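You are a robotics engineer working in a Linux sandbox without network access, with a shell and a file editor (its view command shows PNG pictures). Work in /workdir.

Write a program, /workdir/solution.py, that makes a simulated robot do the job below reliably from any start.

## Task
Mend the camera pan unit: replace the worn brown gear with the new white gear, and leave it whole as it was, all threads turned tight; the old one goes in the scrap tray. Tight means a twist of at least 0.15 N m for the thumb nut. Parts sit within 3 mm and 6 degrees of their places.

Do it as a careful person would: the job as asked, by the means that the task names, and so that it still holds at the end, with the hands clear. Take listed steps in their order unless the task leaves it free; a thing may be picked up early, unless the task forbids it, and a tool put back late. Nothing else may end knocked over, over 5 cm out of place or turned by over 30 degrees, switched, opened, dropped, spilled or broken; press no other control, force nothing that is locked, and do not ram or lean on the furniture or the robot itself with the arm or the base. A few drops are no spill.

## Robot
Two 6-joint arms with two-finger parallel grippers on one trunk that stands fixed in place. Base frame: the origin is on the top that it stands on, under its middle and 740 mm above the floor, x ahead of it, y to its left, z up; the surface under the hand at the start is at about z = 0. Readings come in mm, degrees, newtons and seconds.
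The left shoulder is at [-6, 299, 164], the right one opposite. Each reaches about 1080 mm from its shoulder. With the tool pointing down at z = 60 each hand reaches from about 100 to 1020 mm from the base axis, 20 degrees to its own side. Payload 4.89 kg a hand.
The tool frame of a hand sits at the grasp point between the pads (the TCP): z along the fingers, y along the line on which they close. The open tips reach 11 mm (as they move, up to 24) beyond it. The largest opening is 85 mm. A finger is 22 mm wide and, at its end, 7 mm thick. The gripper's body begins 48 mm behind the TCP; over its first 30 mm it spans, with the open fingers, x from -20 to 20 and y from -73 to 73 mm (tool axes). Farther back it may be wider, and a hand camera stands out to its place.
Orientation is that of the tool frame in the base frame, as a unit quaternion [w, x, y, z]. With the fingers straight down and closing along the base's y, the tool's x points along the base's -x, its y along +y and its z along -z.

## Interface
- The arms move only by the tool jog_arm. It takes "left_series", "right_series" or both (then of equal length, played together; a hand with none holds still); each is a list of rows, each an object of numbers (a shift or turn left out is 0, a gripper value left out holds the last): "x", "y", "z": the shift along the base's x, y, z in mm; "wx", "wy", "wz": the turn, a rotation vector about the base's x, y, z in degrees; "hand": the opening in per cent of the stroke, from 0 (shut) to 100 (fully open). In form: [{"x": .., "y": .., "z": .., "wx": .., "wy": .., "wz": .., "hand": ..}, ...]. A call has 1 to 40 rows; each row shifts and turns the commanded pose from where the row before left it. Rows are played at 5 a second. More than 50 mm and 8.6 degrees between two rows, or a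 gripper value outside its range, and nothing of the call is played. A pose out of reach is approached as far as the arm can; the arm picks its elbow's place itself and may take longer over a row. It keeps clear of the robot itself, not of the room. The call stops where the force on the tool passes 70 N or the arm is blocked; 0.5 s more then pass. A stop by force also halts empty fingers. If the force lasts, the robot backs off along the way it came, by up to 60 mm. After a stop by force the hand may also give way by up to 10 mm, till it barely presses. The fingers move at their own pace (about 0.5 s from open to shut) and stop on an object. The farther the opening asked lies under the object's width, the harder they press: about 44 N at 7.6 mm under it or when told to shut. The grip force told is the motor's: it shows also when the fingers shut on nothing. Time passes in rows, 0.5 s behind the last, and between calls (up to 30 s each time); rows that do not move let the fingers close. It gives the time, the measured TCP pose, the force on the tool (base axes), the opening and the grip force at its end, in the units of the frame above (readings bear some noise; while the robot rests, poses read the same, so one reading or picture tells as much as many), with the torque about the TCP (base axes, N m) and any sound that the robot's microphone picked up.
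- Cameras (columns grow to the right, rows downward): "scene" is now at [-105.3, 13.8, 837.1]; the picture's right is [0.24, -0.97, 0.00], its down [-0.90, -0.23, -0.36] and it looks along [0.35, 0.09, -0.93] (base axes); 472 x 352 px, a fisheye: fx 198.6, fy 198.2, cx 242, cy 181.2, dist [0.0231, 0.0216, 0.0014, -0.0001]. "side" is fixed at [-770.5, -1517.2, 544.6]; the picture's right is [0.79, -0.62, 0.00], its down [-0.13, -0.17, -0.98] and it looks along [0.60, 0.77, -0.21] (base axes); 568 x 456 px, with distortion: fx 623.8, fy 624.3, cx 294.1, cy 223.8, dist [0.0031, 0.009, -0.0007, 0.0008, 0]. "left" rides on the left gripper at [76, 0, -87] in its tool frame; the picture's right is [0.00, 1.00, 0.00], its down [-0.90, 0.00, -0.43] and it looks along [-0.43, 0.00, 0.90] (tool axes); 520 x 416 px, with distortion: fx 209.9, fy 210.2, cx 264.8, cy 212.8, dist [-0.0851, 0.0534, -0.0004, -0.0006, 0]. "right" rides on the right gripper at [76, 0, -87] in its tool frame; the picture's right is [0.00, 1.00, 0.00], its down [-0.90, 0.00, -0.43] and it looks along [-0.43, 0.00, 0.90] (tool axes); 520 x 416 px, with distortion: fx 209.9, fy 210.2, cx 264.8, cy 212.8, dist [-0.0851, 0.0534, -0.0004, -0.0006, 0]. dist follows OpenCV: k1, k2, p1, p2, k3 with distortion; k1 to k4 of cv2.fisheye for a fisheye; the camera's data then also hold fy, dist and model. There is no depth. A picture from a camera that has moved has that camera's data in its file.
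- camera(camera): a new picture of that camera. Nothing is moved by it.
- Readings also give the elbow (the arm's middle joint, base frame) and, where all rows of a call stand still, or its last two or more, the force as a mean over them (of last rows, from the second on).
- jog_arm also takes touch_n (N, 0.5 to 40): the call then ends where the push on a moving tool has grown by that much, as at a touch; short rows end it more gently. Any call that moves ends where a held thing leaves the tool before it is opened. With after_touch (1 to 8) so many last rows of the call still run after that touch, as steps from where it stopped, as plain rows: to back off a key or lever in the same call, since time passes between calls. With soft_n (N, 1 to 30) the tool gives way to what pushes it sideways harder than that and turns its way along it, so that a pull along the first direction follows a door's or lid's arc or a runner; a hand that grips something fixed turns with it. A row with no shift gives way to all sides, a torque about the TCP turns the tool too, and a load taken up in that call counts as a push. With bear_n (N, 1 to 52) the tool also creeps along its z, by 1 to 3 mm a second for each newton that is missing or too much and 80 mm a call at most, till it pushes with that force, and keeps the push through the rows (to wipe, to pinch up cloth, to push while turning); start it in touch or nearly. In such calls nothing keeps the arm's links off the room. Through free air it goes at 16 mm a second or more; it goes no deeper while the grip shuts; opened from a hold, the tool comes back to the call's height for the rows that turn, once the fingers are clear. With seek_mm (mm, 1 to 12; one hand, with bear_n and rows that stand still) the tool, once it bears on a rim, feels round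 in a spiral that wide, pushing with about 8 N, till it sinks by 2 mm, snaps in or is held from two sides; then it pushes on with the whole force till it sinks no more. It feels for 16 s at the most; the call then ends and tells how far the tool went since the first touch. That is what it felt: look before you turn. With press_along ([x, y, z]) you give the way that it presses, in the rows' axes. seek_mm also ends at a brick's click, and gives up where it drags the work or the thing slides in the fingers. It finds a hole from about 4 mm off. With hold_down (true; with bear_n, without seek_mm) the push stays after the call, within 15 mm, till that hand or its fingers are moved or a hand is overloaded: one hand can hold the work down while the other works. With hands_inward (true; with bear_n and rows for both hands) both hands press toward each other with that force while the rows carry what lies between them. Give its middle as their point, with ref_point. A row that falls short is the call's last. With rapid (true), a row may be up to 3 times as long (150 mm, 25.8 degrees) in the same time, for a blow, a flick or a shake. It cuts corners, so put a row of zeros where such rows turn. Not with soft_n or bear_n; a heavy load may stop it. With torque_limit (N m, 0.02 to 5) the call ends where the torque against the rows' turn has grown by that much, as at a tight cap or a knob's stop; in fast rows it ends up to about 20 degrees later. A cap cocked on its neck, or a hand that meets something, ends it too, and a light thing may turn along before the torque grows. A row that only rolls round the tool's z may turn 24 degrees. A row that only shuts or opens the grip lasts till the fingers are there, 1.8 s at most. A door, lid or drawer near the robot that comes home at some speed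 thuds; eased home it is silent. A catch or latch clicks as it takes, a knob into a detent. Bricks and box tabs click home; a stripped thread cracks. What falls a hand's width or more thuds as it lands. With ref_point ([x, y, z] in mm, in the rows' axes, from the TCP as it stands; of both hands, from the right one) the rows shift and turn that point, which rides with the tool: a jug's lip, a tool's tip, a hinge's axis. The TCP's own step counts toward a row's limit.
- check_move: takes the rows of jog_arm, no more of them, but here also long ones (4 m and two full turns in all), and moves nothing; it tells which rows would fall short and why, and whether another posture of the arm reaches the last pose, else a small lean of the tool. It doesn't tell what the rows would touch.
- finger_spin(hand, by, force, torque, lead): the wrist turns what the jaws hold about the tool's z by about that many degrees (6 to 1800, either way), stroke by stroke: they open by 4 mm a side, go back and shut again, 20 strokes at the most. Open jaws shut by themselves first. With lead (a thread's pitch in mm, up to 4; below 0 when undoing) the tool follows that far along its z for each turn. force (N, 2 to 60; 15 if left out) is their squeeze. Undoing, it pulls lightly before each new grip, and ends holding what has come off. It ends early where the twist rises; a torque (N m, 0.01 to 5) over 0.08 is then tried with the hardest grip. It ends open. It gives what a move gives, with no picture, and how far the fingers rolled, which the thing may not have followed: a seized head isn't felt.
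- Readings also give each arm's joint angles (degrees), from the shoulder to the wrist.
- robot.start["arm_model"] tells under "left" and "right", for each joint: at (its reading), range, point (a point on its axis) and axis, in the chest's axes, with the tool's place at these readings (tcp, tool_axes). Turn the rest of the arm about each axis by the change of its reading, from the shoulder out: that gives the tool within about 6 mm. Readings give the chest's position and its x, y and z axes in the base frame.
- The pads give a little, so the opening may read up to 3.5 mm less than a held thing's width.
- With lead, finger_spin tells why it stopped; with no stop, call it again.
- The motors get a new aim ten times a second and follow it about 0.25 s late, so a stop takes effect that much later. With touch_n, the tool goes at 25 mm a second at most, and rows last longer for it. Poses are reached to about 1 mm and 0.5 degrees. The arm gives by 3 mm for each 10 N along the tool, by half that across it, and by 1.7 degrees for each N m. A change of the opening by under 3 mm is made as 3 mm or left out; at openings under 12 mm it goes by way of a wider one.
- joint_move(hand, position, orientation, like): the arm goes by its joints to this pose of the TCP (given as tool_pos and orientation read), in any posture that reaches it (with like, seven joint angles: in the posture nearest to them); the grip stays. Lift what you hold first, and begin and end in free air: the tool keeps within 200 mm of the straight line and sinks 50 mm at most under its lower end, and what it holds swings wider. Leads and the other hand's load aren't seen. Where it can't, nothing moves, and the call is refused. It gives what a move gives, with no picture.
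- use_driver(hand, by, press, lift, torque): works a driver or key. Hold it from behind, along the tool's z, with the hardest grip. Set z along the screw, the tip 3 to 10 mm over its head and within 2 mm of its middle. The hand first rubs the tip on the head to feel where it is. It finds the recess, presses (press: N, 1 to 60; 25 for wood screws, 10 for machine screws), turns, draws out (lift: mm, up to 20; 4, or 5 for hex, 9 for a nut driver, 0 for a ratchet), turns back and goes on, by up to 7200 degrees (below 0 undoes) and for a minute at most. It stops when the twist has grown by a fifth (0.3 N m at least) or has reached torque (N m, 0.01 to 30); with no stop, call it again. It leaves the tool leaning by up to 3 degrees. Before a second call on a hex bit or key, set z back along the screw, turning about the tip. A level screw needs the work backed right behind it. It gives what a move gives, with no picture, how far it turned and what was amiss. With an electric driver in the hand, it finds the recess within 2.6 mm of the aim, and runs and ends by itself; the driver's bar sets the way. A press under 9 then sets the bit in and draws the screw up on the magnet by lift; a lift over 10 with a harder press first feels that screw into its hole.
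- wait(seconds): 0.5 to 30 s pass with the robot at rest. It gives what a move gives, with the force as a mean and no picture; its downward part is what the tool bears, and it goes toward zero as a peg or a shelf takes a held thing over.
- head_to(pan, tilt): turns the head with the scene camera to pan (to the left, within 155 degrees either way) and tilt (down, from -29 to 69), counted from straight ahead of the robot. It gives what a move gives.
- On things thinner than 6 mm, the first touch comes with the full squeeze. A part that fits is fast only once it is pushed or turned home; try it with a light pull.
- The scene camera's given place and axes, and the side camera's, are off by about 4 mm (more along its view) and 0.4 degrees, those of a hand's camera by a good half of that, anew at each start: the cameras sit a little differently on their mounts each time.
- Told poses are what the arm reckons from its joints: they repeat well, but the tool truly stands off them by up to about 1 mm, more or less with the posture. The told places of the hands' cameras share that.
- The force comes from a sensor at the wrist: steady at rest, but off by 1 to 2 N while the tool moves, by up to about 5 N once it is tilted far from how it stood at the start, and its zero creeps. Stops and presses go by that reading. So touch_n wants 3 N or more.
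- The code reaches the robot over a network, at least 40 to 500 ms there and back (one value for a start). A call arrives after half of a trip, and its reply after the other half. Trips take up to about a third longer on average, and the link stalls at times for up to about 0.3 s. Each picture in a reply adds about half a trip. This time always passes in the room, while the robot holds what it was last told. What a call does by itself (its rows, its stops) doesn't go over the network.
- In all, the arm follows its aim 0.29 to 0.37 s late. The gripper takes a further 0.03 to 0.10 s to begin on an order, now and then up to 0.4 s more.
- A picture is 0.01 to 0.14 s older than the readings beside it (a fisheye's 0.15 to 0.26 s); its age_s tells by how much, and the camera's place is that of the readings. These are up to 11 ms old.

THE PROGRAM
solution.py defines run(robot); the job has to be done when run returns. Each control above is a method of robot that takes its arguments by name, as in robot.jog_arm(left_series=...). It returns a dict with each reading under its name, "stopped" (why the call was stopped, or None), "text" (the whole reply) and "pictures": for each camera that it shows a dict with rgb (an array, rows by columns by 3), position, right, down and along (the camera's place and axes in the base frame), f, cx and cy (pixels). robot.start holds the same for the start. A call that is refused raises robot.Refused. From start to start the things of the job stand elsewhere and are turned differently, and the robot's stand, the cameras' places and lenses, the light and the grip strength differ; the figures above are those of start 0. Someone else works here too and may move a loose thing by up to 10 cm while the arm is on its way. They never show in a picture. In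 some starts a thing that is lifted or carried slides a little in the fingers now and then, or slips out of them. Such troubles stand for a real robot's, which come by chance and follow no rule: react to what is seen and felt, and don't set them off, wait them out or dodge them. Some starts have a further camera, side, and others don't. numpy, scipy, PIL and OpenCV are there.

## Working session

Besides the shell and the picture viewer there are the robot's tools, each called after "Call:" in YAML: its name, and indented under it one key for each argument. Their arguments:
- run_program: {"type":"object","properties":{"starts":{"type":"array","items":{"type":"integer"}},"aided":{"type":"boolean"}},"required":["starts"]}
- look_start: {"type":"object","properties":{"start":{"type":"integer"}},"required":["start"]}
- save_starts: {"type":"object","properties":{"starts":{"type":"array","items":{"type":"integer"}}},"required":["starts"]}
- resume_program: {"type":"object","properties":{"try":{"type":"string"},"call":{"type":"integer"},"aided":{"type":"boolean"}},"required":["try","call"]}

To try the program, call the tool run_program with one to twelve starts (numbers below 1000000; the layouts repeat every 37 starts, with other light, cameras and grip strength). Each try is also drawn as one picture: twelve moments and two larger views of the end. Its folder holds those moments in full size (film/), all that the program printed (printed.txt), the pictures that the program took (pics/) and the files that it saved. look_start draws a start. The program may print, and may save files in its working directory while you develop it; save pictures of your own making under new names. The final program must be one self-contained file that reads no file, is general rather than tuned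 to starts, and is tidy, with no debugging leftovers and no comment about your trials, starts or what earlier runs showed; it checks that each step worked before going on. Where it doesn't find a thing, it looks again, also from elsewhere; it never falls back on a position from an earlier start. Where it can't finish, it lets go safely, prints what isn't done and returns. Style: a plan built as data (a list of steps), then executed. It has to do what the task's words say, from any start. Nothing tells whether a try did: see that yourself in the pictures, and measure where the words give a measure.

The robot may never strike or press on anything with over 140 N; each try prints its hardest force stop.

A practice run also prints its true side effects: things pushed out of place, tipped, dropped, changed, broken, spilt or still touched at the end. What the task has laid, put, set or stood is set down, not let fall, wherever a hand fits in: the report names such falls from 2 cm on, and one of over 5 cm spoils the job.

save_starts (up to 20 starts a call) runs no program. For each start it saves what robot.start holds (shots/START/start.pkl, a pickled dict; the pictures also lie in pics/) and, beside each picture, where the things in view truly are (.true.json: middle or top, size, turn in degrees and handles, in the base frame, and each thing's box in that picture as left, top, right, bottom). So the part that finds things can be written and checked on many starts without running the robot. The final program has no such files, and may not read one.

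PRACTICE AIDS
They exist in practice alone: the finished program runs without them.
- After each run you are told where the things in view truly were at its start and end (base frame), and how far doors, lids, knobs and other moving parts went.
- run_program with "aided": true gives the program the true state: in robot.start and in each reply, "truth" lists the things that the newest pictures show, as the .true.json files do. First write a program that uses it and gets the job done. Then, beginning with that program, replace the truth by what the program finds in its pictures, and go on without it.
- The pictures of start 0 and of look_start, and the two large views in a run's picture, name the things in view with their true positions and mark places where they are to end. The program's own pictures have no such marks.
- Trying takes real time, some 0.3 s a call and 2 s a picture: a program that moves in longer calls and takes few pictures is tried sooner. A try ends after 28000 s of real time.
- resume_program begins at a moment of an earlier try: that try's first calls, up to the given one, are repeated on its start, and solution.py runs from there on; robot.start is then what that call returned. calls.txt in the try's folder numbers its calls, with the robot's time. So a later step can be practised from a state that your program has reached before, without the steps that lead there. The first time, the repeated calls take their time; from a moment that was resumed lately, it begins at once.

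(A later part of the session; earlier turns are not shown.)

```bash
cd /workdir && ls && cat lib0.py && echo ------- && sed -n '/^def run/,$p' solution.py && cat runs/008_start0/calls.txt | sed -n 50,80p
```

```text
geo0.py
layouts.txt
lib0.py
mont.py
pics
runs
shots
solution.py
start0
tab.py
tab2.py
v
vw.py
import numpy as np, cv2, json, pickle
from scipy.spatial.transform import Rotation as Rot
def q2R(q): return Rot.from_quat([q[1],q[2],q[3],q[0]]).as_matrix()
DOWN=np.diag([-1.,1,-1])
def Rz(a): return Rot.from_euler('z',a,degrees=True).as_matrix()
def Ry(a): return Rot.from_euler('y',a,degrees=True).as_matrix()
def Rx(a): return Rot.from_euler('x',a,degrees=True).as_matrix()
class B:
    def __init__(s,robot,h='left'):
        s.r=robot; s.last=robot.start; s.h=h; s.truth=robot.start.get('truth',[])
        if h+'_tool_pos' not in s.last: s.last=robot.wait(seconds=0.5)
    def pose(s): return np.array(s.last[s.h+'_tool_pos'],float), q2R(s.last[s.h+'_orientation'])
    def rows(s,p,R=None,hand=None,step=40,ang=8):
        p0,R0=s.pose()
        d=np.array(p,float)-p0
        w=np.zeros(3) if R is None else Rot.from_matrix(R@R0.T).as_rotvec(degrees=True)
        n=int(max(1,np.ceil(np.linalg.norm(d)/step),np.ceil(np.linalg.norm(w)/ang)))
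        row=dict(x=d[0]/n,y=d[1]/n,z=d[2]/n,wx=w[0]/n,wy=w[1]/n,wz=w[2]/n)
        row={k:float(v) for k,v in row.items()}
        if hand is not None: row['hand']=hand
        return [dict(row) for _ in range(n)]
    def show(s,tag=''):
        L=s.last;h=s.h
        ex=[l for l in L['text'].split('\n') if not l.startswith(('t:','left_','right_','chest','head','left joints','right joints'))]
        print(tag,L['t'],L[h+'_tool_pos'],'F',L[h+'_wrist_force'],'M',L[h+'_moment'],'w',L[h+'_grip_width'],'g',L[h+'_gripper_force'],' | '.join(ex).replace("the force on the tool changed by as much as was asked; the commanded pose now lies on the row's line, as far along as the tool got",'TOUCH'))
    def jog(s,rows,q=False,**k):
        s.last=s.r.jog_arm(**{s.h+'_series':rows},**k)
        if not q or s.last['stopped'] or 'out of reach' in s.last['text']: s.show('jog')
        return s.last
    def go(s,p,R=None,hand=None,step=40,ang=8,q=True,**k):
        return s.jog(s.rows(p,R,hand,step,ang),q=q,**k)
    def spin(s,**k):
        s.last=s.r.finger_spin(hand=s.h,**k); s.show('spin')
    def cam(s,name,*ns):
        o=s.r.camera(camera=s.h); p=o['pictures'][s.h]; s.truth=o.get('truth',[])
        pickle.dump((p,{k:v for k,v in s.last.items() if k not in('pictures','truth')},s.truth,s.h),open(name+'.pkl','wb'))
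        for t in s.truth:
            if any(n in t['name'] for n in ns): print('   T',name,t['name'],t.get('centre'),t.get('size'),t.get('yaw'),t.get('tilt'),t.get('foot_top_z'))
        return p
-------
def run(robot):
    b=B(robot)
    c=np.array([167,-79.5,0.]); U=Rz(-59.6); R=Rz(-59.6)@DOWN
    def T(n,near=None):
        ts=[t for t in b.truth if t['name']==n]
        if near is not None: ts.sort(key=lambda t:np.linalg.norm(np.array(t['centre'][:2])-near[:2]))
        return ts[0]
    def insert(u,ztop,zseat,op,R,name,n):
        b.go(c+U@[u,0,185],R); b.go(c+U@[u,0,ztop+4],R,step=20); b.go(c+U@[u,0,ztop+4],R)
        k=int((ztop+4-zseat+3)/2)+1
        b.jog([dict(z=-2)]*k,touch_n=4)
        if b.pose()[0][2]>zseat+1.5: b.jog([{}]*2,bear_n=6,seek_mm=4)
        b.cam(name+'_in',n)
        if op: b.jog([dict(hand=op)]); p,_=b.pose(); b.go([p[0],p[1],185],step=20)
    def pick(n,xy,z,op,R,name,look=True):
        b.go([*xy,185],R,hand=op)
        b.go([*(xy-R[:2,0]*76),90],R); b.cam(name+'_top',n); xy=np.array(T(n,np.array(xy))['centre'][:2]) if look else xy
        b.go([*xy,90],R); b.go([*xy,z],R,step=15); b.jog([dict(hand=0)]); b.cam(name+'_grip',n); b.go([*xy,185],R,step=25)
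    # plate: off and on again
    b.go(c+U@[0,0,185],R,hand=65); b.go(c+U@[0,0,101.5],R,step=20); b.jog([dict(hand=0)]); b.go(c+U@[0,0,150],R,step=8); b.cam('plate_air','plate')
    for du,dv,a in [(0,0,0),(1,0,0),(0,1,0),(0,0,.6),(0,0,-1.0),(2,-1,0)]:
        b.go(c+U@[du,dv,140],Rz(a)@R,step=8); b.go(c+U@[du,dv,140],Rz(a)@R); print('try',du,dv,a)
        b.jog([dict(z=-1.5)]*28,touch_n=3)
        if b.pose()[0][2]>103: b.jog([{}]*2,bear_n=5,seek_mm=3)
        b.cam('plate_in','plate','housing')
        p,_=b.pose(); b.go([p[0],p[1],140],step=8)
    insert(0,136,101.5,65,R,'plate','plate')
    for u,xy in[(78,[300,-10.]),(-78,[300,-59.])]:
        pick('thumb nut',np.array(xy),30,45,R,'nut')
        b.go(c+U@[u,0,185],R); b.go(c+U@[u,0,130],R,step=20); b.go(c+U@[u,0,130],R)
        b.jog([dict(z=-1.5)]*12,touch_n=4); b.cam('nut_on','nut')
        for i in range(6):
            b.spin(by=1800,lead=1.0,torque=0.25,force=15); b.cam('nut_s','nut','housing')
            if 'stopped' in b.last['text']: break
        p,_=b.pose(); b.go([p[0],p[1],185],step=20); b.go(c+U@[0,0,185],Rz(-100)@DOWN)
    R=Rz(-149.6)@DOWN
    pick('study camera',np.array([300.5,60.]),38,75,R,'camera',False)
    b.go(c+U@[33,0,200],R); b.go(c+U@[33,0,155],R,step=20); b.go(c+U@[33,0,155],R)
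    b.jog([dict(z=-1.5)]*14,touch_n=3); b.cam('cam_on','camera')
    b.jog([{}]*10,bear_n=6); b.cam('cam_on','camera')
    b.jog([{}]*10,bear_n=12); b.cam('cam_on','camera')
    b.jog([{}]*10,bear_n=20); b.cam('cam_on','camera')
50 246.7 s jog_arm
51 312.4 s finger_spin
52 386.6 s finger_spin
53 417.1 s finger_spin
54 417.3 s camera
55 419.0 s jog_arm
56 423.7 s jog_arm
57 423.9 s camera
58 425.6 s jog_arm
59 427.3 s jog_arm
60 428.5 s jog_arm
61 428.6 s camera
62 430.3 s jog_arm
63 433.6 s jog_arm
64 433.7 s camera
65 435.0 s jog_arm
66 435.2 s camera
67 438.5 s jog_arm
68 440.1 s jog_arm
69 440.3 s camera
70 442.2 s jog_arm
71 443.9 s jog_arm
72 445.5 s jog_arm
73 447.1 s jog_arm
74 448.7 s jog_arm
75 450.3 s jog_arm
76 452.0 s jog_arm
77 452.1 s camera
78 453.6 s jog_arm
79 455.6 s jog_arm
80 455.8 s camera
```

```bash
cd /workdir && cat vw.py && cat geo0.py && cat layouts.txt && cat shots/0/pics/*scene*.true.json | head -100
```

```text
import cv2,numpy as np,pickle,sys
def load(f):
    if f.endswith('.pkl'):
        o=pickle.load(open(f,'rb')); p=o[0] if isinstance(o,tuple) else o
        return p['rgb'][...,::-1].copy()
    return cv2.imread(f)
def m(fs,out,cols=2,sc=1.8,rot=False,crop=None,gamma=0.7,lab=True):
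    ims=[]
    for f in fs:
        i=load(f)
        if crop: i=i[crop[1]:crop[3],crop[0]:crop[2]]
        if rot: i=i[::-1,::-1]
        i=cv2.resize(i,None,fx=sc,fy=sc,interpolation=cv2.INTER_CUBIC)
        i=(255*(i/255.)**gamma).astype(np.uint8)
        if lab: cv2.putText(i,f.split('/')[-1],(4,14),0,0.5,(0,255,255),1)
        ims.append(i)
    while len(ims)%cols: ims.append(ims[0]*0)
    cv2.imwrite(out,np.vstack([np.hstack(ims[i:i+cols]) for i in range(0,len(ims),cols)]))
import numpy as np, cv2, pickle, json, glob
def project(c,P):
    A=np.array([c['right'],c['down'],c['along']]); X=(P-c['position'])@A.T
    z=np.maximum(X[...,2],1e-3); x=X[...,0]/z; y=X[...,1]/z; k=c['dist']; r2=x*x+y*y
    if c['model']=='fisheye':
        r=np.sqrt(r2)+1e-9; t=np.arctan(r); t2=t*t; s=t*(1+t2*(k[0]+t2*(k[1]+t2*(k[2]+t2*k[3]))))/r; xd,yd=x*s,y*s
    else:
        s=1+r2*(k[0]+r2*(k[1]+r2*k[4])); xd=x*s+2*k[2]*x*y+k[3]*(r2+2*x*x); yd=y*s+k[2]*(r2+2*y*y)+2*k[3]*x*y
    return np.stack([c['f']*xd+c['cx'],c['fy']*yd+c['cy']],-1)
def truth(s):
    T={}
    for f in glob.glob(f'shots/{s}/pics/*.true.json'):
        for t in json.load(open(f))['things']: T[t['name']]=t
    return T
LAY=[[167.0, -79.0, -59.0, 189.0, 235.0, 349.0, -318.0], [261.0, 128.0, -129.0, 200.0, 379.0, 203.0, -135.0], [146.0, -116.0, -104.0, 133.0, 127.0, 286.0, -430.0], [192.0, -149.0, -34.0, 174.0, 156.0, 227.0, -394.0], [234.0, 0.0, -87.0, 223.0, 213.0, 149.0, -265.0], [176.0, -38.0, -24.0, 116.0, 250.0, 253.0, -361.0], [216.0, 53.0, -130.0, 172.0, 253.0, 162.0, -242.0], [206.0, 24.0, -27.0, 107.0, 270.0, 196.0, -388.0], [248.0, -164.0, -110.0, 181.0, 235.0, 253.0, -381.0], [168.0, 31.0, -112.0, 248.0, 320.0, 163.0, -269.0], [199.0, 105.0, -62.0, 190.0, 360.0, 108.0, -289.0], [243.0, 72.0, -109.0, 287.0, 286.0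, 253.0, -167.0], [211.0, -89.0, -113.0, 305.0, 303.0, 217.0, -365.0], [245.0, -33.0, -113.0, 141.0, 206.0, 200.0, -249.0], [161.0, -58.0, -33.0, 173.0, 223.0, 217.0, -249.0], [193.0, 34.0, -91.0, 208.0, 227.0, 330.0, -328.0], [256.0, -56.0, 104.0, 22.0, -232.0, 65.0, 169.0], [182.0, -89.0, -141.0, 213.0, 152.0, 245.0, -386.0], [175.0, -37.0, -114.0, 192.0, 221.0, 250.0, -335.0], [160.0, 66.0, -61.0, 233.0, 320.0, 213.0, -143.0], [180.0, 4.0, 8.0, 152.0, -175.0, 15.0, 177.0], [178.0, 75.0, -164.0, 189.0, 253.0, 227.0, -192.0], [243.0, -62.0, -138.0, 119.0, 226.0, 251.0, -252.0], [314.0, 18.0, -82.0, 318.0, 254.0, 191.0, -207.0], [139.0, -37.0, -79.0, 141.0, 226.0, 238.0, -289.0], [248.0, -112.0, -38.0, 228.0, 160.0, 249.0, -440.0], [157.0, 22.0, -79.0, 327.0, 304.0, 179.0, -195.0], [164.0, -52.0, -138.0, 135.0, 264.0, 275.0, -350.0], [185.0, 87.0, -98.0, 358.0, 254.0, 207.0, -273.0], [229.0, -50.0, -68.0, 121.0, 256.0, 230.0, -276.0], [193.0, -234.0, -128.0, 295.0, 178.0, 225.0, -444.0], [153.0, -3.0, -48.0, 292.0, 311.0, 356.0, -352.0], [286.0, 86.0, -93.0, 140.0, 212.0, 191.0, -130.0], [265.0, 54.0, -64.0, 221.0, 278.0, 235.0, -202.0], [151.0, 55.0, -70.0, 205.0, 279.0, 159.0, -214.0], [152.0, -128.0, -20.0, 310.0, 199.0, 260.0, -389.0], [171.0, 109.0, -147.0, 234.0, 355.0, 283.0, -325.0]]
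{"time_s": 0.0, "things": [{"name": "pan unit housing", "centre": [167.0, -79.0, 48.0], "size": [190.0, 80.0, 96.0], "yaw": -59.0, "tilt": 0, "foot_top_z": [0.0, 96.0], "box": [255, 182, 303, 213]}, {"name": "white gear", "centre": [189.0, 235.0, 15.0], "size": [40.0, 40.0, 22.0], "yaw": -129.0, "tilt": 0, "foot_top_z": [4.0, 26.0], "box": [207, 174, 216, 182]}, {"name": "blue gear", "centre": [168.0, -81.0, 65.0], "size": [44.0, 44.0, 22.0], "yaw": -59.0, "tilt": 0, "foot_top_z": [54.0, 76.0]}, {"name": "brass output gear", "centre": [184.0, -108.0, 87.0], "size": [48.0, 48.0, 50.0], "yaw": -59.0, "tilt": 0, "foot_top_z": [62.0, 112.0]}, {"name": "bearing plate", "centre": [167.0, -79.0, 81.0], "size": [184.0, 40.0, 6.0], "yaw": -59.0, "tilt": 0, "foot_top_z": [78.0, 84.0], "box": [258, 184, 303, 204]}, {"name": "thumb nut", "centre": [128.0, -12.0, 92.0], "size": [22.0, 22.0, 18.0], "yaw": -59.0, "tilt": 0, "foot_top_z": [83.0, 101.0]}, {"name": "study camera", "centre": [179.0, -111.0, 123.0], "size": [44.0, 44.0, 43.0], "yaw": -59.0, "tilt": 0, "foot_top_z": [101.0, 144.0], "box": [284, 181, 298, 194]}, {"name": "worn brown gear", "centre": [153.0, -56.0, 57.0], "size": [40.0, 40.0, 22.0], "yaw": -59.0, "tilt": 0, "foot_top_z": [46.0, 68.0]}, {"name": "pan scrap", "top": [349.0, -318.0, 4.0], "size": [134.0, 114.0], "yaw": -90.0}, {"name": "pan unit leaflet", "centre": [482.0, -2.0, 133.0], "size": [420.0, 193.0, 265.0], "yaw": -93.0, "tilt": 0, "foot_top_z": [0.0, 265.0], "box": [229, 82, 336, 165]}, {"name": "scrap tray", "centre": [349.0, -318.0, 9.0], "size": [140.0, 120.0, 18.0], "yaw": -90.0, "tilt": 0, "foot_top_z": [0.0, 18.0], "box": [317, 159, 345, 187]}]}
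```

```bash
cd /workdir && cat runs/008_start0/printed.txt | cut -c1-260 | tail -60
```

```text
   T p3 pan unit housing [167.0, -79.0, 48.0] [190.0, 80.0, 96.0] -60.0 0 [0.0, 96.0]
   T p3 white gear [189.0, 235.0, 15.0] [40.0, 40.0, 22.0] -129.0 0 [4.0, 26.0]
   T p3 blue gear [168.0, -81.0, 65.0] [44.0, 44.0, 22.0] -60.0 0 [54.0, 76.0]
   T p3 brass output gear [184.0, -107.0, 87.0] [48.0, 48.0, 50.0] -60.0 0 [62.0, 112.0]
   T p3 bearing plate [167.0, -79.0, 116.0] [184.0, 40.0, 6.0] -60.0 0 [113.0, 119.0]
   T p3 worn brown gear [153.0, -56.0, 57.0] [40.0, 40.0, 22.0] -60.0 0 [46.0, 68.0]
   T p3 plate rest [45.0, -190.0, 9.0] [122.0, 34.0, 18.0] -90.0 0 [0.0, 18.0]
   T plate_air bearing plate [222.0, 95.0, 151.0] [184.0, 40.0, 6.0] -59.0 0 [148.0, 154.0]
   T plate_air plate rest [45.0, -190.0, 9.0] [122.0, 34.0, 18.0] -90.0 0 [0.0, 18.0]
jog 458.7 [220.7, 99.6, 32.6] F [0.8, 0.0, 1.7] M [-0.2, -0.01, 0.01] w 40.0 g 43.4 stopped in row 3 (left hand): TOUCH
jog 459.9 [220.4, 99.9, 32.4] F [-0.2, 0.2, 0.4] M [-0.03, -0.02, 0.02] w 55.4 g 0.0 
   T plate_down bearing plate [223.0, 95.0, 14.0] [184.0, 40.0, 6.0] -60.0 7 [0.0, 28.0]
   T plate_down plate rest [45.0, -190.0, 9.0] [122.0, 34.0, 18.0] -90.0 0 [0.0, 18.0]
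   T g0 pan unit housing [167.0, -79.0, 48.0] [190.0, 80.0, 96.0] -60.0 0 [0.0, 96.0]
   T g0 white gear [189.0, 235.0, 15.0] [40.0, 40.0, 22.0] -129.0 0 [4.0, 26.0]
   T g0 blue gear [168.0, -81.0, 65.0] [44.0, 44.0, 22.0] -60.0 0 [54.0, 76.0]
   T g0 brass output gear [184.0, -107.0, 87.0] [48.0, 48.0, 50.0] -60.0 0 [62.0, 112.0]
   T g0 orange spacer [153.0, -56.0, 72.0] [13.0, 13.0, 9.0] -60.0 0 [68.0, 77.0]
   T g0 worn brown gear [153.0, -56.0, 57.0] [40.0, 40.0, 22.0] -60.0 0 [46.0, 68.0]
jog 472.9 [153.6, -56.6, 93.7] F [0.0, 0.4, 0.3] M [-0.06, 0.01, 0.03] w 13.0 g 25.1 
jog 475.3 [153.4, -56.7, 109.6] F [0.0, 0.7, 0.0] M [-0.1, 0.01, 0.0] w 13.0 g 25.4 
   T sp1 orange spacer [153.0, -56.0, 89.0] [13.0, 13.0, 9.0] -60.0 0 [84.0, 93.0]
   T spacer_air orange spacer [260.0, -100.0, 149.0] [13.0, 13.0, 9.0] -60.0 0 [145.0, 154.0]
jog 482.2 [260.3, -99.9, 25.3] F [0.6, -0.1, 1.4] M [0.0, 0.05, 0.04] w 13.0 g 24.9 stopped in row 5 (left hand): TOUCH
jog 483.4 [262.1, -99.4, 27.0] F [5.9, 3.8, 4.9] M [-0.2, 0.22, -0.04] w 29.2 g 0.1 
   T spacer_down orange spacer [260.0, -99.0, 4.0] [13.0, 13.0, 9.0] -60.0 0 [0.0, 9.0]
jog 490.2 [183.4, -107.8, 118.5] F [-0.5, 0.1, 0.4] M [-0.01, -0.04, 0.03] w 14.0 g 29.4 
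jog 491.9 [183.2, -107.8, 123.4] F [-0.1, 0.4, -1.6] M [-0.05, -0.02, -0.01] w 14.0 g 30.2 
jog 493.5 [183.3, -107.6, 130.2] F [0.2, 0.2, -1.6] M [-0.03, 0.03, 0.0] w 14.0 g 29.9 
jog 495.1 [183.2, -107.8, 136.3] F [0.1, -0.1, -1.5] M [0.03, 0.01, 0.01] w 14.0 g 29.6 
jog 496.7 [183.3, -107.8, 141.9] F [-0.1, 0.5, -1.7] M [-0.06, 0.0, 0.0] w 14.0 g 29.1 
   T br1 blue gear [168.0, -81.0, 65.0] [44.0, 44.0, 22.0] -60.0 0 [54.0, 76.0]
   T br1 brass output gear [183.0, -108.0, 111.0] [48.0, 48.0, 50.0] -60.0 0 [85.0, 136.0]
   T brass_air brass output gear [290.0, -160.0, 138.0] [48.0, 48.0, 50.0] -60.0 0 [113.0, 164.0]
jog 502.9 [290.3, -160.1, 56.4] F [0.4, -0.4, 1.1] M [0.0, 0.05, 0.03] w 14.0 g 29.4 stopped in row 5 (left hand): TOUCH
jog 504.1 [290.2, -160.0, 56.4] F [0.0, -0.2, 0.2] M [0.04, 0.01, 0.01] w 29.9 g 0.0 
   T brass_down brass output gear [290.0, -160.0, 25.0] [48.0, 48.0, 50.0] -60.0 0 [0.0, 50.0]
jog 510.6 [168.3, -81.2, 87.0] F [-0.2, -0.1, 0.4] M [-0.04, 0.03, 0.02] w 12.2 g 17.8 
jog 512.3 [168.3, -81.2, 92.6] F [0.3, 0.4, 0.1] M [-0.05, 0.05, 0.02] w 12.2 g 17.5 
jog 513.9 [168.1, -81.5, 99.2] F [0.4, 0.4, -0.3] M [-0.06, 0.04, 0.01] w 12.2 g 17.8 
jog 515.5 [168.1, -81.4, 104.9] F [0.4, 0.3, -0.6] M [-0.04, 0.04, -0.01] w 12.2 g 18.3 
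jog 517.1 [168.3, -81.5, 110.8] F [0.3, -0.1, -0.3] M [0.03, 0.06, 0.01] w 12.2 g 18.0 
   T bl1 blue gear [168.0, -81.0, 89.0] [44.0, 44.0, 22.0] -60.0 0 [78.0, 100.0]
   T bl1 worn brown gear [153.0, -56.0, 57.0] [40.0, 40.0, 22.0] -60.0 0 [46.0, 68.0]
   T blue_air blue gear [330.0, -110.0, 148.0] [44.0, 44.0, 22.0] -65.0 0 [137.0, 159.0]
jog 524.3 [330.5, -109.7, 32.5] F [0.6, -0.1, 1.6] M [-0.02, 0.09, 0.03] w 12.2 g 17.4 stopped in row 5 (left hand): TOUCH
jog 525.5 [330.5, -109.6, 32.5] F [0.4, 0.0, 1.0] M [-0.01, 0.08, 0.02] w 29.5 g 0.1 
   T blue_down blue gear [330.0, -109.0, 11.0] [44.0, 44.0, 22.0] -65.0 0 [0.0, 22.0]
jog 532.5 [154.2, -56.8, 79.2] F [0.3, -0.2, 0.0] M [-0.02, 0.12, 0.01] w 12.2 g 16.5 
jog 534.1 [154.1, -56.6, 85.1] F [-0.2, 0.0, -0.6] M [0.0, -0.03, 0.0] w 12.2 g 17.0 
jog 535.8 [154.0, -56.3, 90.9] F [1.3, -0.4, 0.1] M [0.08, 0.19, -0.01] w 12.2 g 17.0 
jog 537.4 [154.0, -56.7, 97.0] F [0.2, 0.3, 0.1] M [-0.04, 0.03, 0.01] w 12.2 g 17.8 
jog 539.0 [153.7, -56.6, 102.9] F [0.5, 0.1, -0.6] M [-0.02, 0.09, 0.0] w 12.2 g 17.3 
   T bw1 worn brown gear [153.0, -56.0, 81.0] [40.0, 40.0, 22.0] -60.0 0 [70.0, 92.0]
   T brown_air worn brown gear [330.0, -309.0, 147.0] [40.0, 40.0, 22.0] -60.0 1 [136.0, 158.0]
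jog 547.0 [330.2, -310.8, 36.8] F [0.3, -0.6, 1.0] M [0.05, 0.04, 0.02] w 12.2 g 16.9 stopped in row 5 (left hand): TOUCH
jog 548.2 [330.3, -310.7, 36.8] F [0.8, 0.0, 0.2] M [0.01, 0.1, 0.01] w 29.5 g 0.0 
   T brown_down worn brown gear [330.0, -310.0, 15.0] [40.0, 40.0, 22.0] -60.0 0 [4.0, 26.0]
jog 551.4 [306.8, -276.8, 170.9] F [0.2, 0.3, 0.3] M [-0.07, 0.05, 0.01] w 85.3 g 0.1 stops so far: 1 | stopped in row 4 (left hand): the arm was blocked (arm near the other arm); the commanded pose is now the measured one
   T h0 pan unit housing [167.0, -80.0, 48.0] [190.0, 80.0, 96.0] -60.0 0 [0.0, 96.0]
```

Call:
resume_program:
  try: "008_start0"
  call: 64
  aided: true

```text
start 0: the program ran to its end; ended at 826 s after 104 calls; force stops 0; side effects: pan camera is still touched; picture: runs/014_start0/film.png
truly, at the start (base frame, mm): pan unit housing middle [167.0, -79.0, 48.0], turned -59.0 degrees; white gear middle [189.0, 235.0, 15.0], turned -129.0 degrees; blue gear middle [168.0, -81.0, 65.0], turned -59.0 degrees; brass output gear middle [184.0, -108.0, 87.0], turned -59.0 degrees; bearing plate middle [167.0, -79.0, 81.0], turned -59.0 degrees; thumb nut middle [128.0, -12.0, 92.0], turned -59.0 degrees; study camera middle [179.0, -111.0, 123.0], turned -59.0 degrees; worn brown gear middle [153.0, -56.0, 57.0], turned -59.0 degrees; pan scrap top [349.0, -318.0, 4.0], turned -90.0 degrees; pan unit leaflet middle [482.0, -2.0, 133.0], turned -93.0 degrees; scrap tray middle [349.0, -318.0, 9.0], turned -90.0 degrees
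truly, at the end (base frame, mm): pan unit housing middle [167.0, -79.0, 48.0], turned -59.0 degrees; white gear middle [189.0, 235.0, 15.0], turned -129.0 degrees; blue gear middle [168.0, -81.0, 65.0], turned -59.0 degrees; brass output gear middle [183.0, -108.0, 87.0], turned -59.0 degrees; bearing plate middle [166.0, -78.0, 81.0], turned -59.0 degrees; thumb nut middle [189.0, 94.0, 9.0], turned -170.0 degrees; thumb nut middle [207.0, -145.0, 92.0], turned -73.0 degrees; study camera middle [178.0, -111.0, 123.0], turned -60.0 degrees; worn brown gear middle [153.0, -56.0, 57.0], turned -59.0 degrees; pan scrap top [349.0, -318.0, 4.0], turned -90.0 degrees; plate rest middle [45.0, -190.0, 9.0], turned -90.0 degrees; scrap tray middle [349.0, -318.0, 9.0], turned -90.0 degrees; pan unit leaflet middle [482.0, -2.0, 133.0], turned -93.0 degrees; spares tray middle [189.0, 235.0, 9.0], turned -129.0 degrees
n 752.8 [207.3, -145.3, 119.7] F [0.3, 0.0, -0.4] M [-0.01, 0.05, 0.01] w 32.4 g 0.0 fingers rolled: 561.0 | strokes: 6 | stopped: the twist at the wrist rose to the torque asked for
   T nut_s pan unit housing [167.0, -79.0, 48.0] [190.0, 80.0, 96.0] -59.0 0 [0.0, 96.0]
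   T nut_s thumb nut [300.0, -59.0, 9.0] [22.0, 22.0, 18.0] -150.0 0 [0.0, 18.0]
   T nut_s thumb nut [207.0, -145.0, 92.0] [22.0, 22.0, 18.0] -73.0 0 [83.0, 101.0]
   T nut_top thumb nut [300.0, -59.0, 9.0] [22.0, 22.0, 18.0] -150.0 0 [0.0, 18.0]
   T nut_top thumb nut [207.0, -145.0, 92.0] [22.0, 22.0, 18.0] -73.0 0 [83.0, 101.0]
jog 764.6 [300.1, -59.5, 29.8] F [0.0, 0.0, 0.8] M [-0.03, 0.03, 0.02] w 22.0 g 44.2 
   T nut_grip thumb nut [300.0, -59.0, 9.0] [22.0, 22.0, 18.0] -150.0 1 [0.0, 18.0]
   T nut_grip thumb nut [207.0, -145.0, 92.0] [22.0, 22.0, 18.0] -73.0 0 [83.0, 101.0]
jog 773.1 [128.0, -12.3, 125.3] F [0.5, -0.5, 0.8] M [0.03, 0.05, 0.03] w 22.0 g 44.2 stopped in row 5 (left hand): TOUCH
   T nut_on thumb nut [128.0, -12.0, 104.0] [22.0, 22.0, 18.0] -150.0 1 [95.0, 114.0]
spin 793.9 [127.5, -11.3, 128.5] F [0.1, -0.2, 0.3] M [0.02, 0.02, 0.01] w 0.0 g 34.4 fingers rolled: 150.0 | strokes: 2 | stopped: the grip shut on nothing
   T nut_s pan unit housing [167.0, -79.0, 48.0] [190.0, 80.0, 96.0] -59.0 0 [0.0, 96.0]
   T nut_s thumb nut [189.0, 94.0, 9.0] [22.0, 22.0, 18.0] -170.0 180 [0.0, 18.0]
   T nut_s thumb nut [207.0, -145.0, 92.0] [22.0, 22.0, 18.0] -73.0 0 [83.0, 101.0]
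   T camera_top study camera [294.0, 56.0, 22.0] [44.0, 44.0, 43.0] -59.0 0 [0.0, 43.0]
jog 807.2 [300.8, 59.7, 38.0] F [0.6, 0.0, 0.5] M [-0.02, 0.09, 0.03] w 43.9 g 44.0 
   T camera_grip study camera [295.0, 56.0, 22.0] [44.0, 44.0, 43.0] -59.0 1 [0.0, 43.0]
jog 816.1 [184.1, -107.6, 148.8] F [0.8, 1.3, 0.0] M [-0.1, 0.02, 0.02] w 43.9 g 43.6 stopped in row 7 (left hand): TOUCH
   T cam_on study camera [178.0, -111.0, 133.0] [44.0, 44.0, 43.0] -60.0 1 [111.0, 155.0]
jog 819.2 [183.9, -107.6, 148.6] F [2.1, 2.6, 5.6] M [0.03, 0.0, 0.02] w 43.9 g 43.8 
   T cam_on study camera [178.0, -111.0, 133.0] [44.0, 44.0, 43.0] -60.0 1 [111.0, 154.0]
jog 822.2 [183.4, -107.8, 141.2] F [1.3, 0.0, 1.1] M [0.09, 0.08, 0.03] w 43.9 g 43.7 
   T cam_on study camera [177.0, -111.0, 125.0] [44.0, 44.0, 43.0] -60.0 1 [103.0, 147.0]
jog 825.3 [184.6, -106.9, 139.0] F [-0.4, 7.9, 20.6] M [0.53, 0.01, 0.02] w 43.9 g 44.0 heard: snap
   T cam_on study camera [178.0, -111.0, 123.0] [44.0, 44.0, 43.0] -60.0 0 [101.0, 144.0]
```

```bash
cd /workdir && cat runs/014_start0/printed.txt | cut -c1-280 | head -70
```

```text
jog 439.3 [167.0, -79.4, 101.1] F [0.3, -0.1, -0.1] M [-0.01, 0.02, 0.01] w 40.0 g 43.6 
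   T plate_air bearing plate [167.0, -79.0, 130.0] [184.0, 40.0, 6.0] -60.0 0 [126.0, 133.0]
   T plate_air plate rest [45.0, -190.0, 9.0] [122.0, 34.0, 18.0] -90.0 0 [0.0, 18.0]
try 0 0 0
jog 450.2 [166.6, -79.7, 101.3] F [0.0, 0.4, 0.0] M [-0.13, -0.04, 0.02] w 40.0 g 43.8 stopped in row 28 (left hand): TOUCH
   T plate_in pan unit housing [167.0, -79.0, 48.0] [190.0, 80.0, 96.0] -59.0 0 [0.0, 96.0]
   T plate_in bearing plate [166.0, -80.0, 81.0] [184.0, 40.0, 6.0] -60.0 0 [77.0, 84.0]
   T plate_in plate rest [45.0, -190.0, 9.0] [122.0, 34.0, 18.0] -90.0 0 [0.0, 18.0]
try 1 0 0
jog 458.4 [167.5, -80.0, 117.9] F [0.6, 0.7, -1.1] M [-0.06, 0.1, 0.0] w 40.0 g 43.3 stopped in row 17 (left hand): TOUCH
jog 471.6 [167.8, -79.7, 100.9] F [-0.2, 0.2, 0.2] M [0.14, 0.1, -0.01] w 40.0 g 44.1 the left tool went since the first touch: [0.9, 0.4, -0.1] | stopped in row 2 (left hand): it sank and bears again, or is held from two sides; the commanded pose is now the measured one
   T plate_in pan unit housing [167.0, -79.0, 48.0] [190.0, 80.0, 96.0] -59.0 0 [0.0, 96.0]
   T plate_in bearing plate [168.0, -80.0, 81.0] [184.0, 40.0, 6.0] -60.0 0 [77.0, 84.0]
   T plate_in plate rest [45.0, -190.0, 9.0] [122.0, 34.0, 18.0] -90.0 0 [0.0, 18.0]
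try 0 1 0
jog 479.8 [167.6, -78.8, 118.7] F [0.1, -0.1, -0.9] M [0.01, 0.01, 0.0] w 40.0 g 43.7 stopped in row 17 (left hand): TOUCH
jog 499.2 [167.2, -79.3, 100.3] F [-3.0, 3.8, 6.8] M [-0.03, -0.02, -0.23] w 40.0 g 43.8 the left tool went since the first touch: [-0.5, -0.2, -0.6]
   T plate_in pan unit housing [167.0, -79.0, 48.0] [190.0, 80.0, 96.0] -59.0 0 [0.0, 96.0]
   T plate_in bearing plate [167.0, -79.0, 81.0] [184.0, 40.0, 6.0] -58.0 0 [78.0, 84.0]
   T plate_in plate rest [45.0, -190.0, 9.0] [122.0, 34.0, 18.0] -90.0 0 [0.0, 18.0]
try 0 0 0.6
jog 509.9 [167.6, -78.9, 100.2] F [0.7, -0.3, -0.2] M [-0.02, 0.07, 0.03] w 40.0 g 43.5 stopped in row 28 (left hand): TOUCH
   T plate_in pan unit housing [167.0, -79.0, 48.0] [190.0, 80.0, 96.0] -59.0 0 [0.0, 96.0]
   T plate_in bearing plate [167.0, -79.0, 81.0] [184.0, 40.0, 6.0] -59.0 1 [77.0, 84.0]
   T plate_in plate rest [45.0, -190.0, 9.0] [122.0, 34.0, 18.0] -90.0 0 [0.0, 18.0]
try 0 0 -1.0
jog 518.0 [166.7, -79.4, 118.9] F [0.7, 0.3, -0.3] M [-0.02, 0.1, 0.04] w 40.0 g 43.5 stopped in row 17 (left hand): TOUCH
jog 523.9 [165.8, -79.2, 100.1] F [0.3, 0.2, 0.8] M [-0.09, 0.0, 0.02] w 40.0 g 44.1 the left tool went since the first touch: [-0.8, 0.6, -18.0] | stopped in row 2 (left hand): it sank and bears again, or is held from two sides; the commanded pose is now the measured one
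   T plate_in pan unit housing [167.0, -79.0, 48.0] [190.0, 80.0, 96.0] -59.0 0 [0.0, 96.0]
   T plate_in bearing plate [166.0, -79.0, 81.0] [184.0, 40.0, 6.0] -59.0 0 [78.0, 84.0]
   T plate_in plate rest [45.0, -190.0, 9.0] [122.0, 34.0, 18.0] -90.0 0 [0.0, 18.0]
try 2 -1 0
jog 529.7 [167.7, -81.9, 135.2] F [0.3, 0.5, 0.6] M [-0.04, 0.02, 0.03] w 40.0 g 44.2 stopped in row 6 (left hand): TOUCH
jog 538.5 [168.5, -79.2, 109.7] F [-0.1, -1.7, 1.3] M [0.18, 0.15, 0.02] w 40.0 g 43.9 the left tool went since the first touch: [0.5, 2.9, -25.6] | stopped in row 2 (left hand): it sank and bears again, or is held from two sides; the commanded pose is now the measured one
   T plate_in pan unit housing [167.0, -79.0, 48.0] [190.0, 80.0, 96.0] -59.0 0 [0.0, 96.0]
   T plate_in bearing plate [168.0, -78.0, 90.0] [184.0, 40.0, 6.0] -60.0 6 [76.0, 103.0]
   T plate_in plate rest [45.0, -190.0, 9.0] [122.0, 34.0, 18.0] -90.0 0 [0.0, 18.0]
jog 549.0 [166.9, -79.5, 103.7] F [0.3, -0.1, -1.6] M [-0.03, 0.05, 0.28] w 40.0 g 43.7 stopped in row 20 (left hand): TOUCH
jog 554.4 [166.3, -78.0, 100.4] F [0.6, -0.2, 0.0] M [-0.04, -0.02, 0.29] w 40.0 g 43.9 the left tool went since the first touch: [-0.9, 1.5, -2.6] | stopped in row 2 (left hand): it sank and bears again, or is held from two sides; the commanded pose is now the measured one
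   T plate_in bearing plate [166.0, -78.0, 81.0] [184.0, 40.0, 6.0] -59.0 0 [77.0, 84.0]
   T plate_in plate rest [45.0, -190.0, 9.0] [122.0, 34.0, 18.0] -90.0 0 [0.0, 18.0]
jog 555.8 [166.3, -78.0, 100.4] F [0.6, -0.2, 0.0] M [0.03, 0.09, 0.02] w 55.4 g 0.1 
   T nut_top thumb nut [300.0, -59.0, 9.0] [22.0, 22.0, 18.0] -150.0 0 [0.0, 18.0]
   T nut_top thumb nut [300.0, -10.0, 9.0] [22.0, 22.0, 18.0] -71.0 0 [0.0, 18.0]
jog 565.6 [300.7, -10.8, 29.8] F [0.5, 0.2, 0.5] M [-0.04, 0.07, 0.02] w 21.6 g 43.9 
   T nut_grip thumb nut [300.0, -59.0, 9.0] [22.0, 22.0, 18.0] -150.0 0 [0.0, 18.0]
   T nut_grip thumb nut [300.0, -10.0, 9.0] [22.0, 22.0, 18.0] -72.0 0 [0.0, 18.0]
jog 574.1 [206.6, -147.4, 125.1] F [0.2, 0.2, 0.7] M [-0.05, 0.05, 0.02] w 21.6 g 43.9 stopped in row 5 (left hand): TOUCH
   T nut_on thumb nut [300.0, -59.0, 9.0] [22.0, 22.0, 18.0] -150.0 0 [0.0, 18.0]
   T nut_on thumb nut [207.0, -147.0, 105.0] [22.0, 22.0, 18.0] -72.0 0 [95.0, 114.0]
spin 637.0 [207.0, -145.1, 124.1] F [0.1, -0.8, 0.4] M [0.11, 0.02, 0.0] w 32.4 g 0.1 fingers rolled: 1050.0 | strokes: 7
   T nut_s pan unit housing [167.0, -79.0, 48.0] [190.0, 80.0, 96.0] -59.0 0 [0.0, 96.0]
   T nut_s thumb nut [300.0, -59.0, 9.0] [22.0, 22.0, 18.0] -150.0 0 [0.0, 18.0]
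   T nut_s thumb nut [207.0, -145.0, 96.0] [22.0, 22.0, 18.0] -42.0 0 [87.0, 105.0]
spin 697.3 [207.3, -145.3, 121.3] F [0.3, 0.0, 0.0] M [0.0, 0.09, 0.02] w 32.4 g 0.1 fingers rolled: 900.0 | strokes: 6
   T nut_s pan unit housing [167.0, -79.0, 48.0] [190.0, 80.0, 96.0] -59.0 0 [0.0, 96.0]
   T nut_s thumb nut [300.0, -59.0, 9.0] [22.0, 22.0, 18.0] -150.0 0 [0.0, 18.0]
   T nut_s thumb nut [207.0, -145.0, 94.0] [22.0, 22.0, 18.0] 137.0 0 [85.0, 103.0]
spin 752.8 [207.3, -145.3, 119.7] F [0.3, 0.0, -0.4] M [-0.01, 0.05, 0.01] w 32.4 g 0.0 fingers rolled: 561.0 | strokes: 6 | stopped: the twist at the wrist rose to the torque asked for
   T nut_s pan unit housing [167.0, -79.0, 48.0] [190.0, 80.0, 96.0] -59.0 0 [0.0, 96.0]
   T nut_s thumb nut [300.0, -59.0, 9.0] [22.0, 22.0, 18.0] -150.0 0 [0.0, 18.0]
   T nut_s thumb nut [207.0, -145.0, 92.0] [22.0, 22.0, 18.0] -73.0 0 [83.0, 101.0]
   T nut_top thumb nut [300.0, -59.0, 9.0] [22.0, 22.0, 18.0] -150.0 0 [0.0, 18.0]
   T nut_top thumb nut [207.0, -145.0, 92.0] [22.0, 22.0, 18.0] -73.0 0 [83.0, 101.0]
jog 764.6 [300.1, -59.5, 29.8] F [0.0, 0.0, 0.8] M [-0.03, 0.03, 0.02] w 22.0 g 44.2 
   T nut_grip thumb nut [300.0, -59.0, 9.0] [22.0, 22.0, 18.0] -150.0 1 [0.0, 18.0]
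   T nut_grip thumb nut [207.0, -145.0, 92.0] [22.0, 22.0, 18.0] -73.0 0 [83.0, 101.0]
jog 773.1 [128.0, -12.3, 125.3] F [0.5, -0.5, 0.8] M [0.03, 0.05, 0.03] w 22.0 g 44.2 stopped in row 5 (left hand): TOUCH
   T nut_on thumb nut [128.0, -12.0, 104.0] [22.0, 22.0, 18.0] -150.0 1 [95.0, 114.0]
spin 793.9 [127.5, -11.3, 128.5] F [0.1, -0.2, 0.3] M [0.02, 0.02, 0.01] w 0.0 g 34.4 fingers rolled: 150.0 | strokes: 2 | stopped: the grip shut on nothing
```

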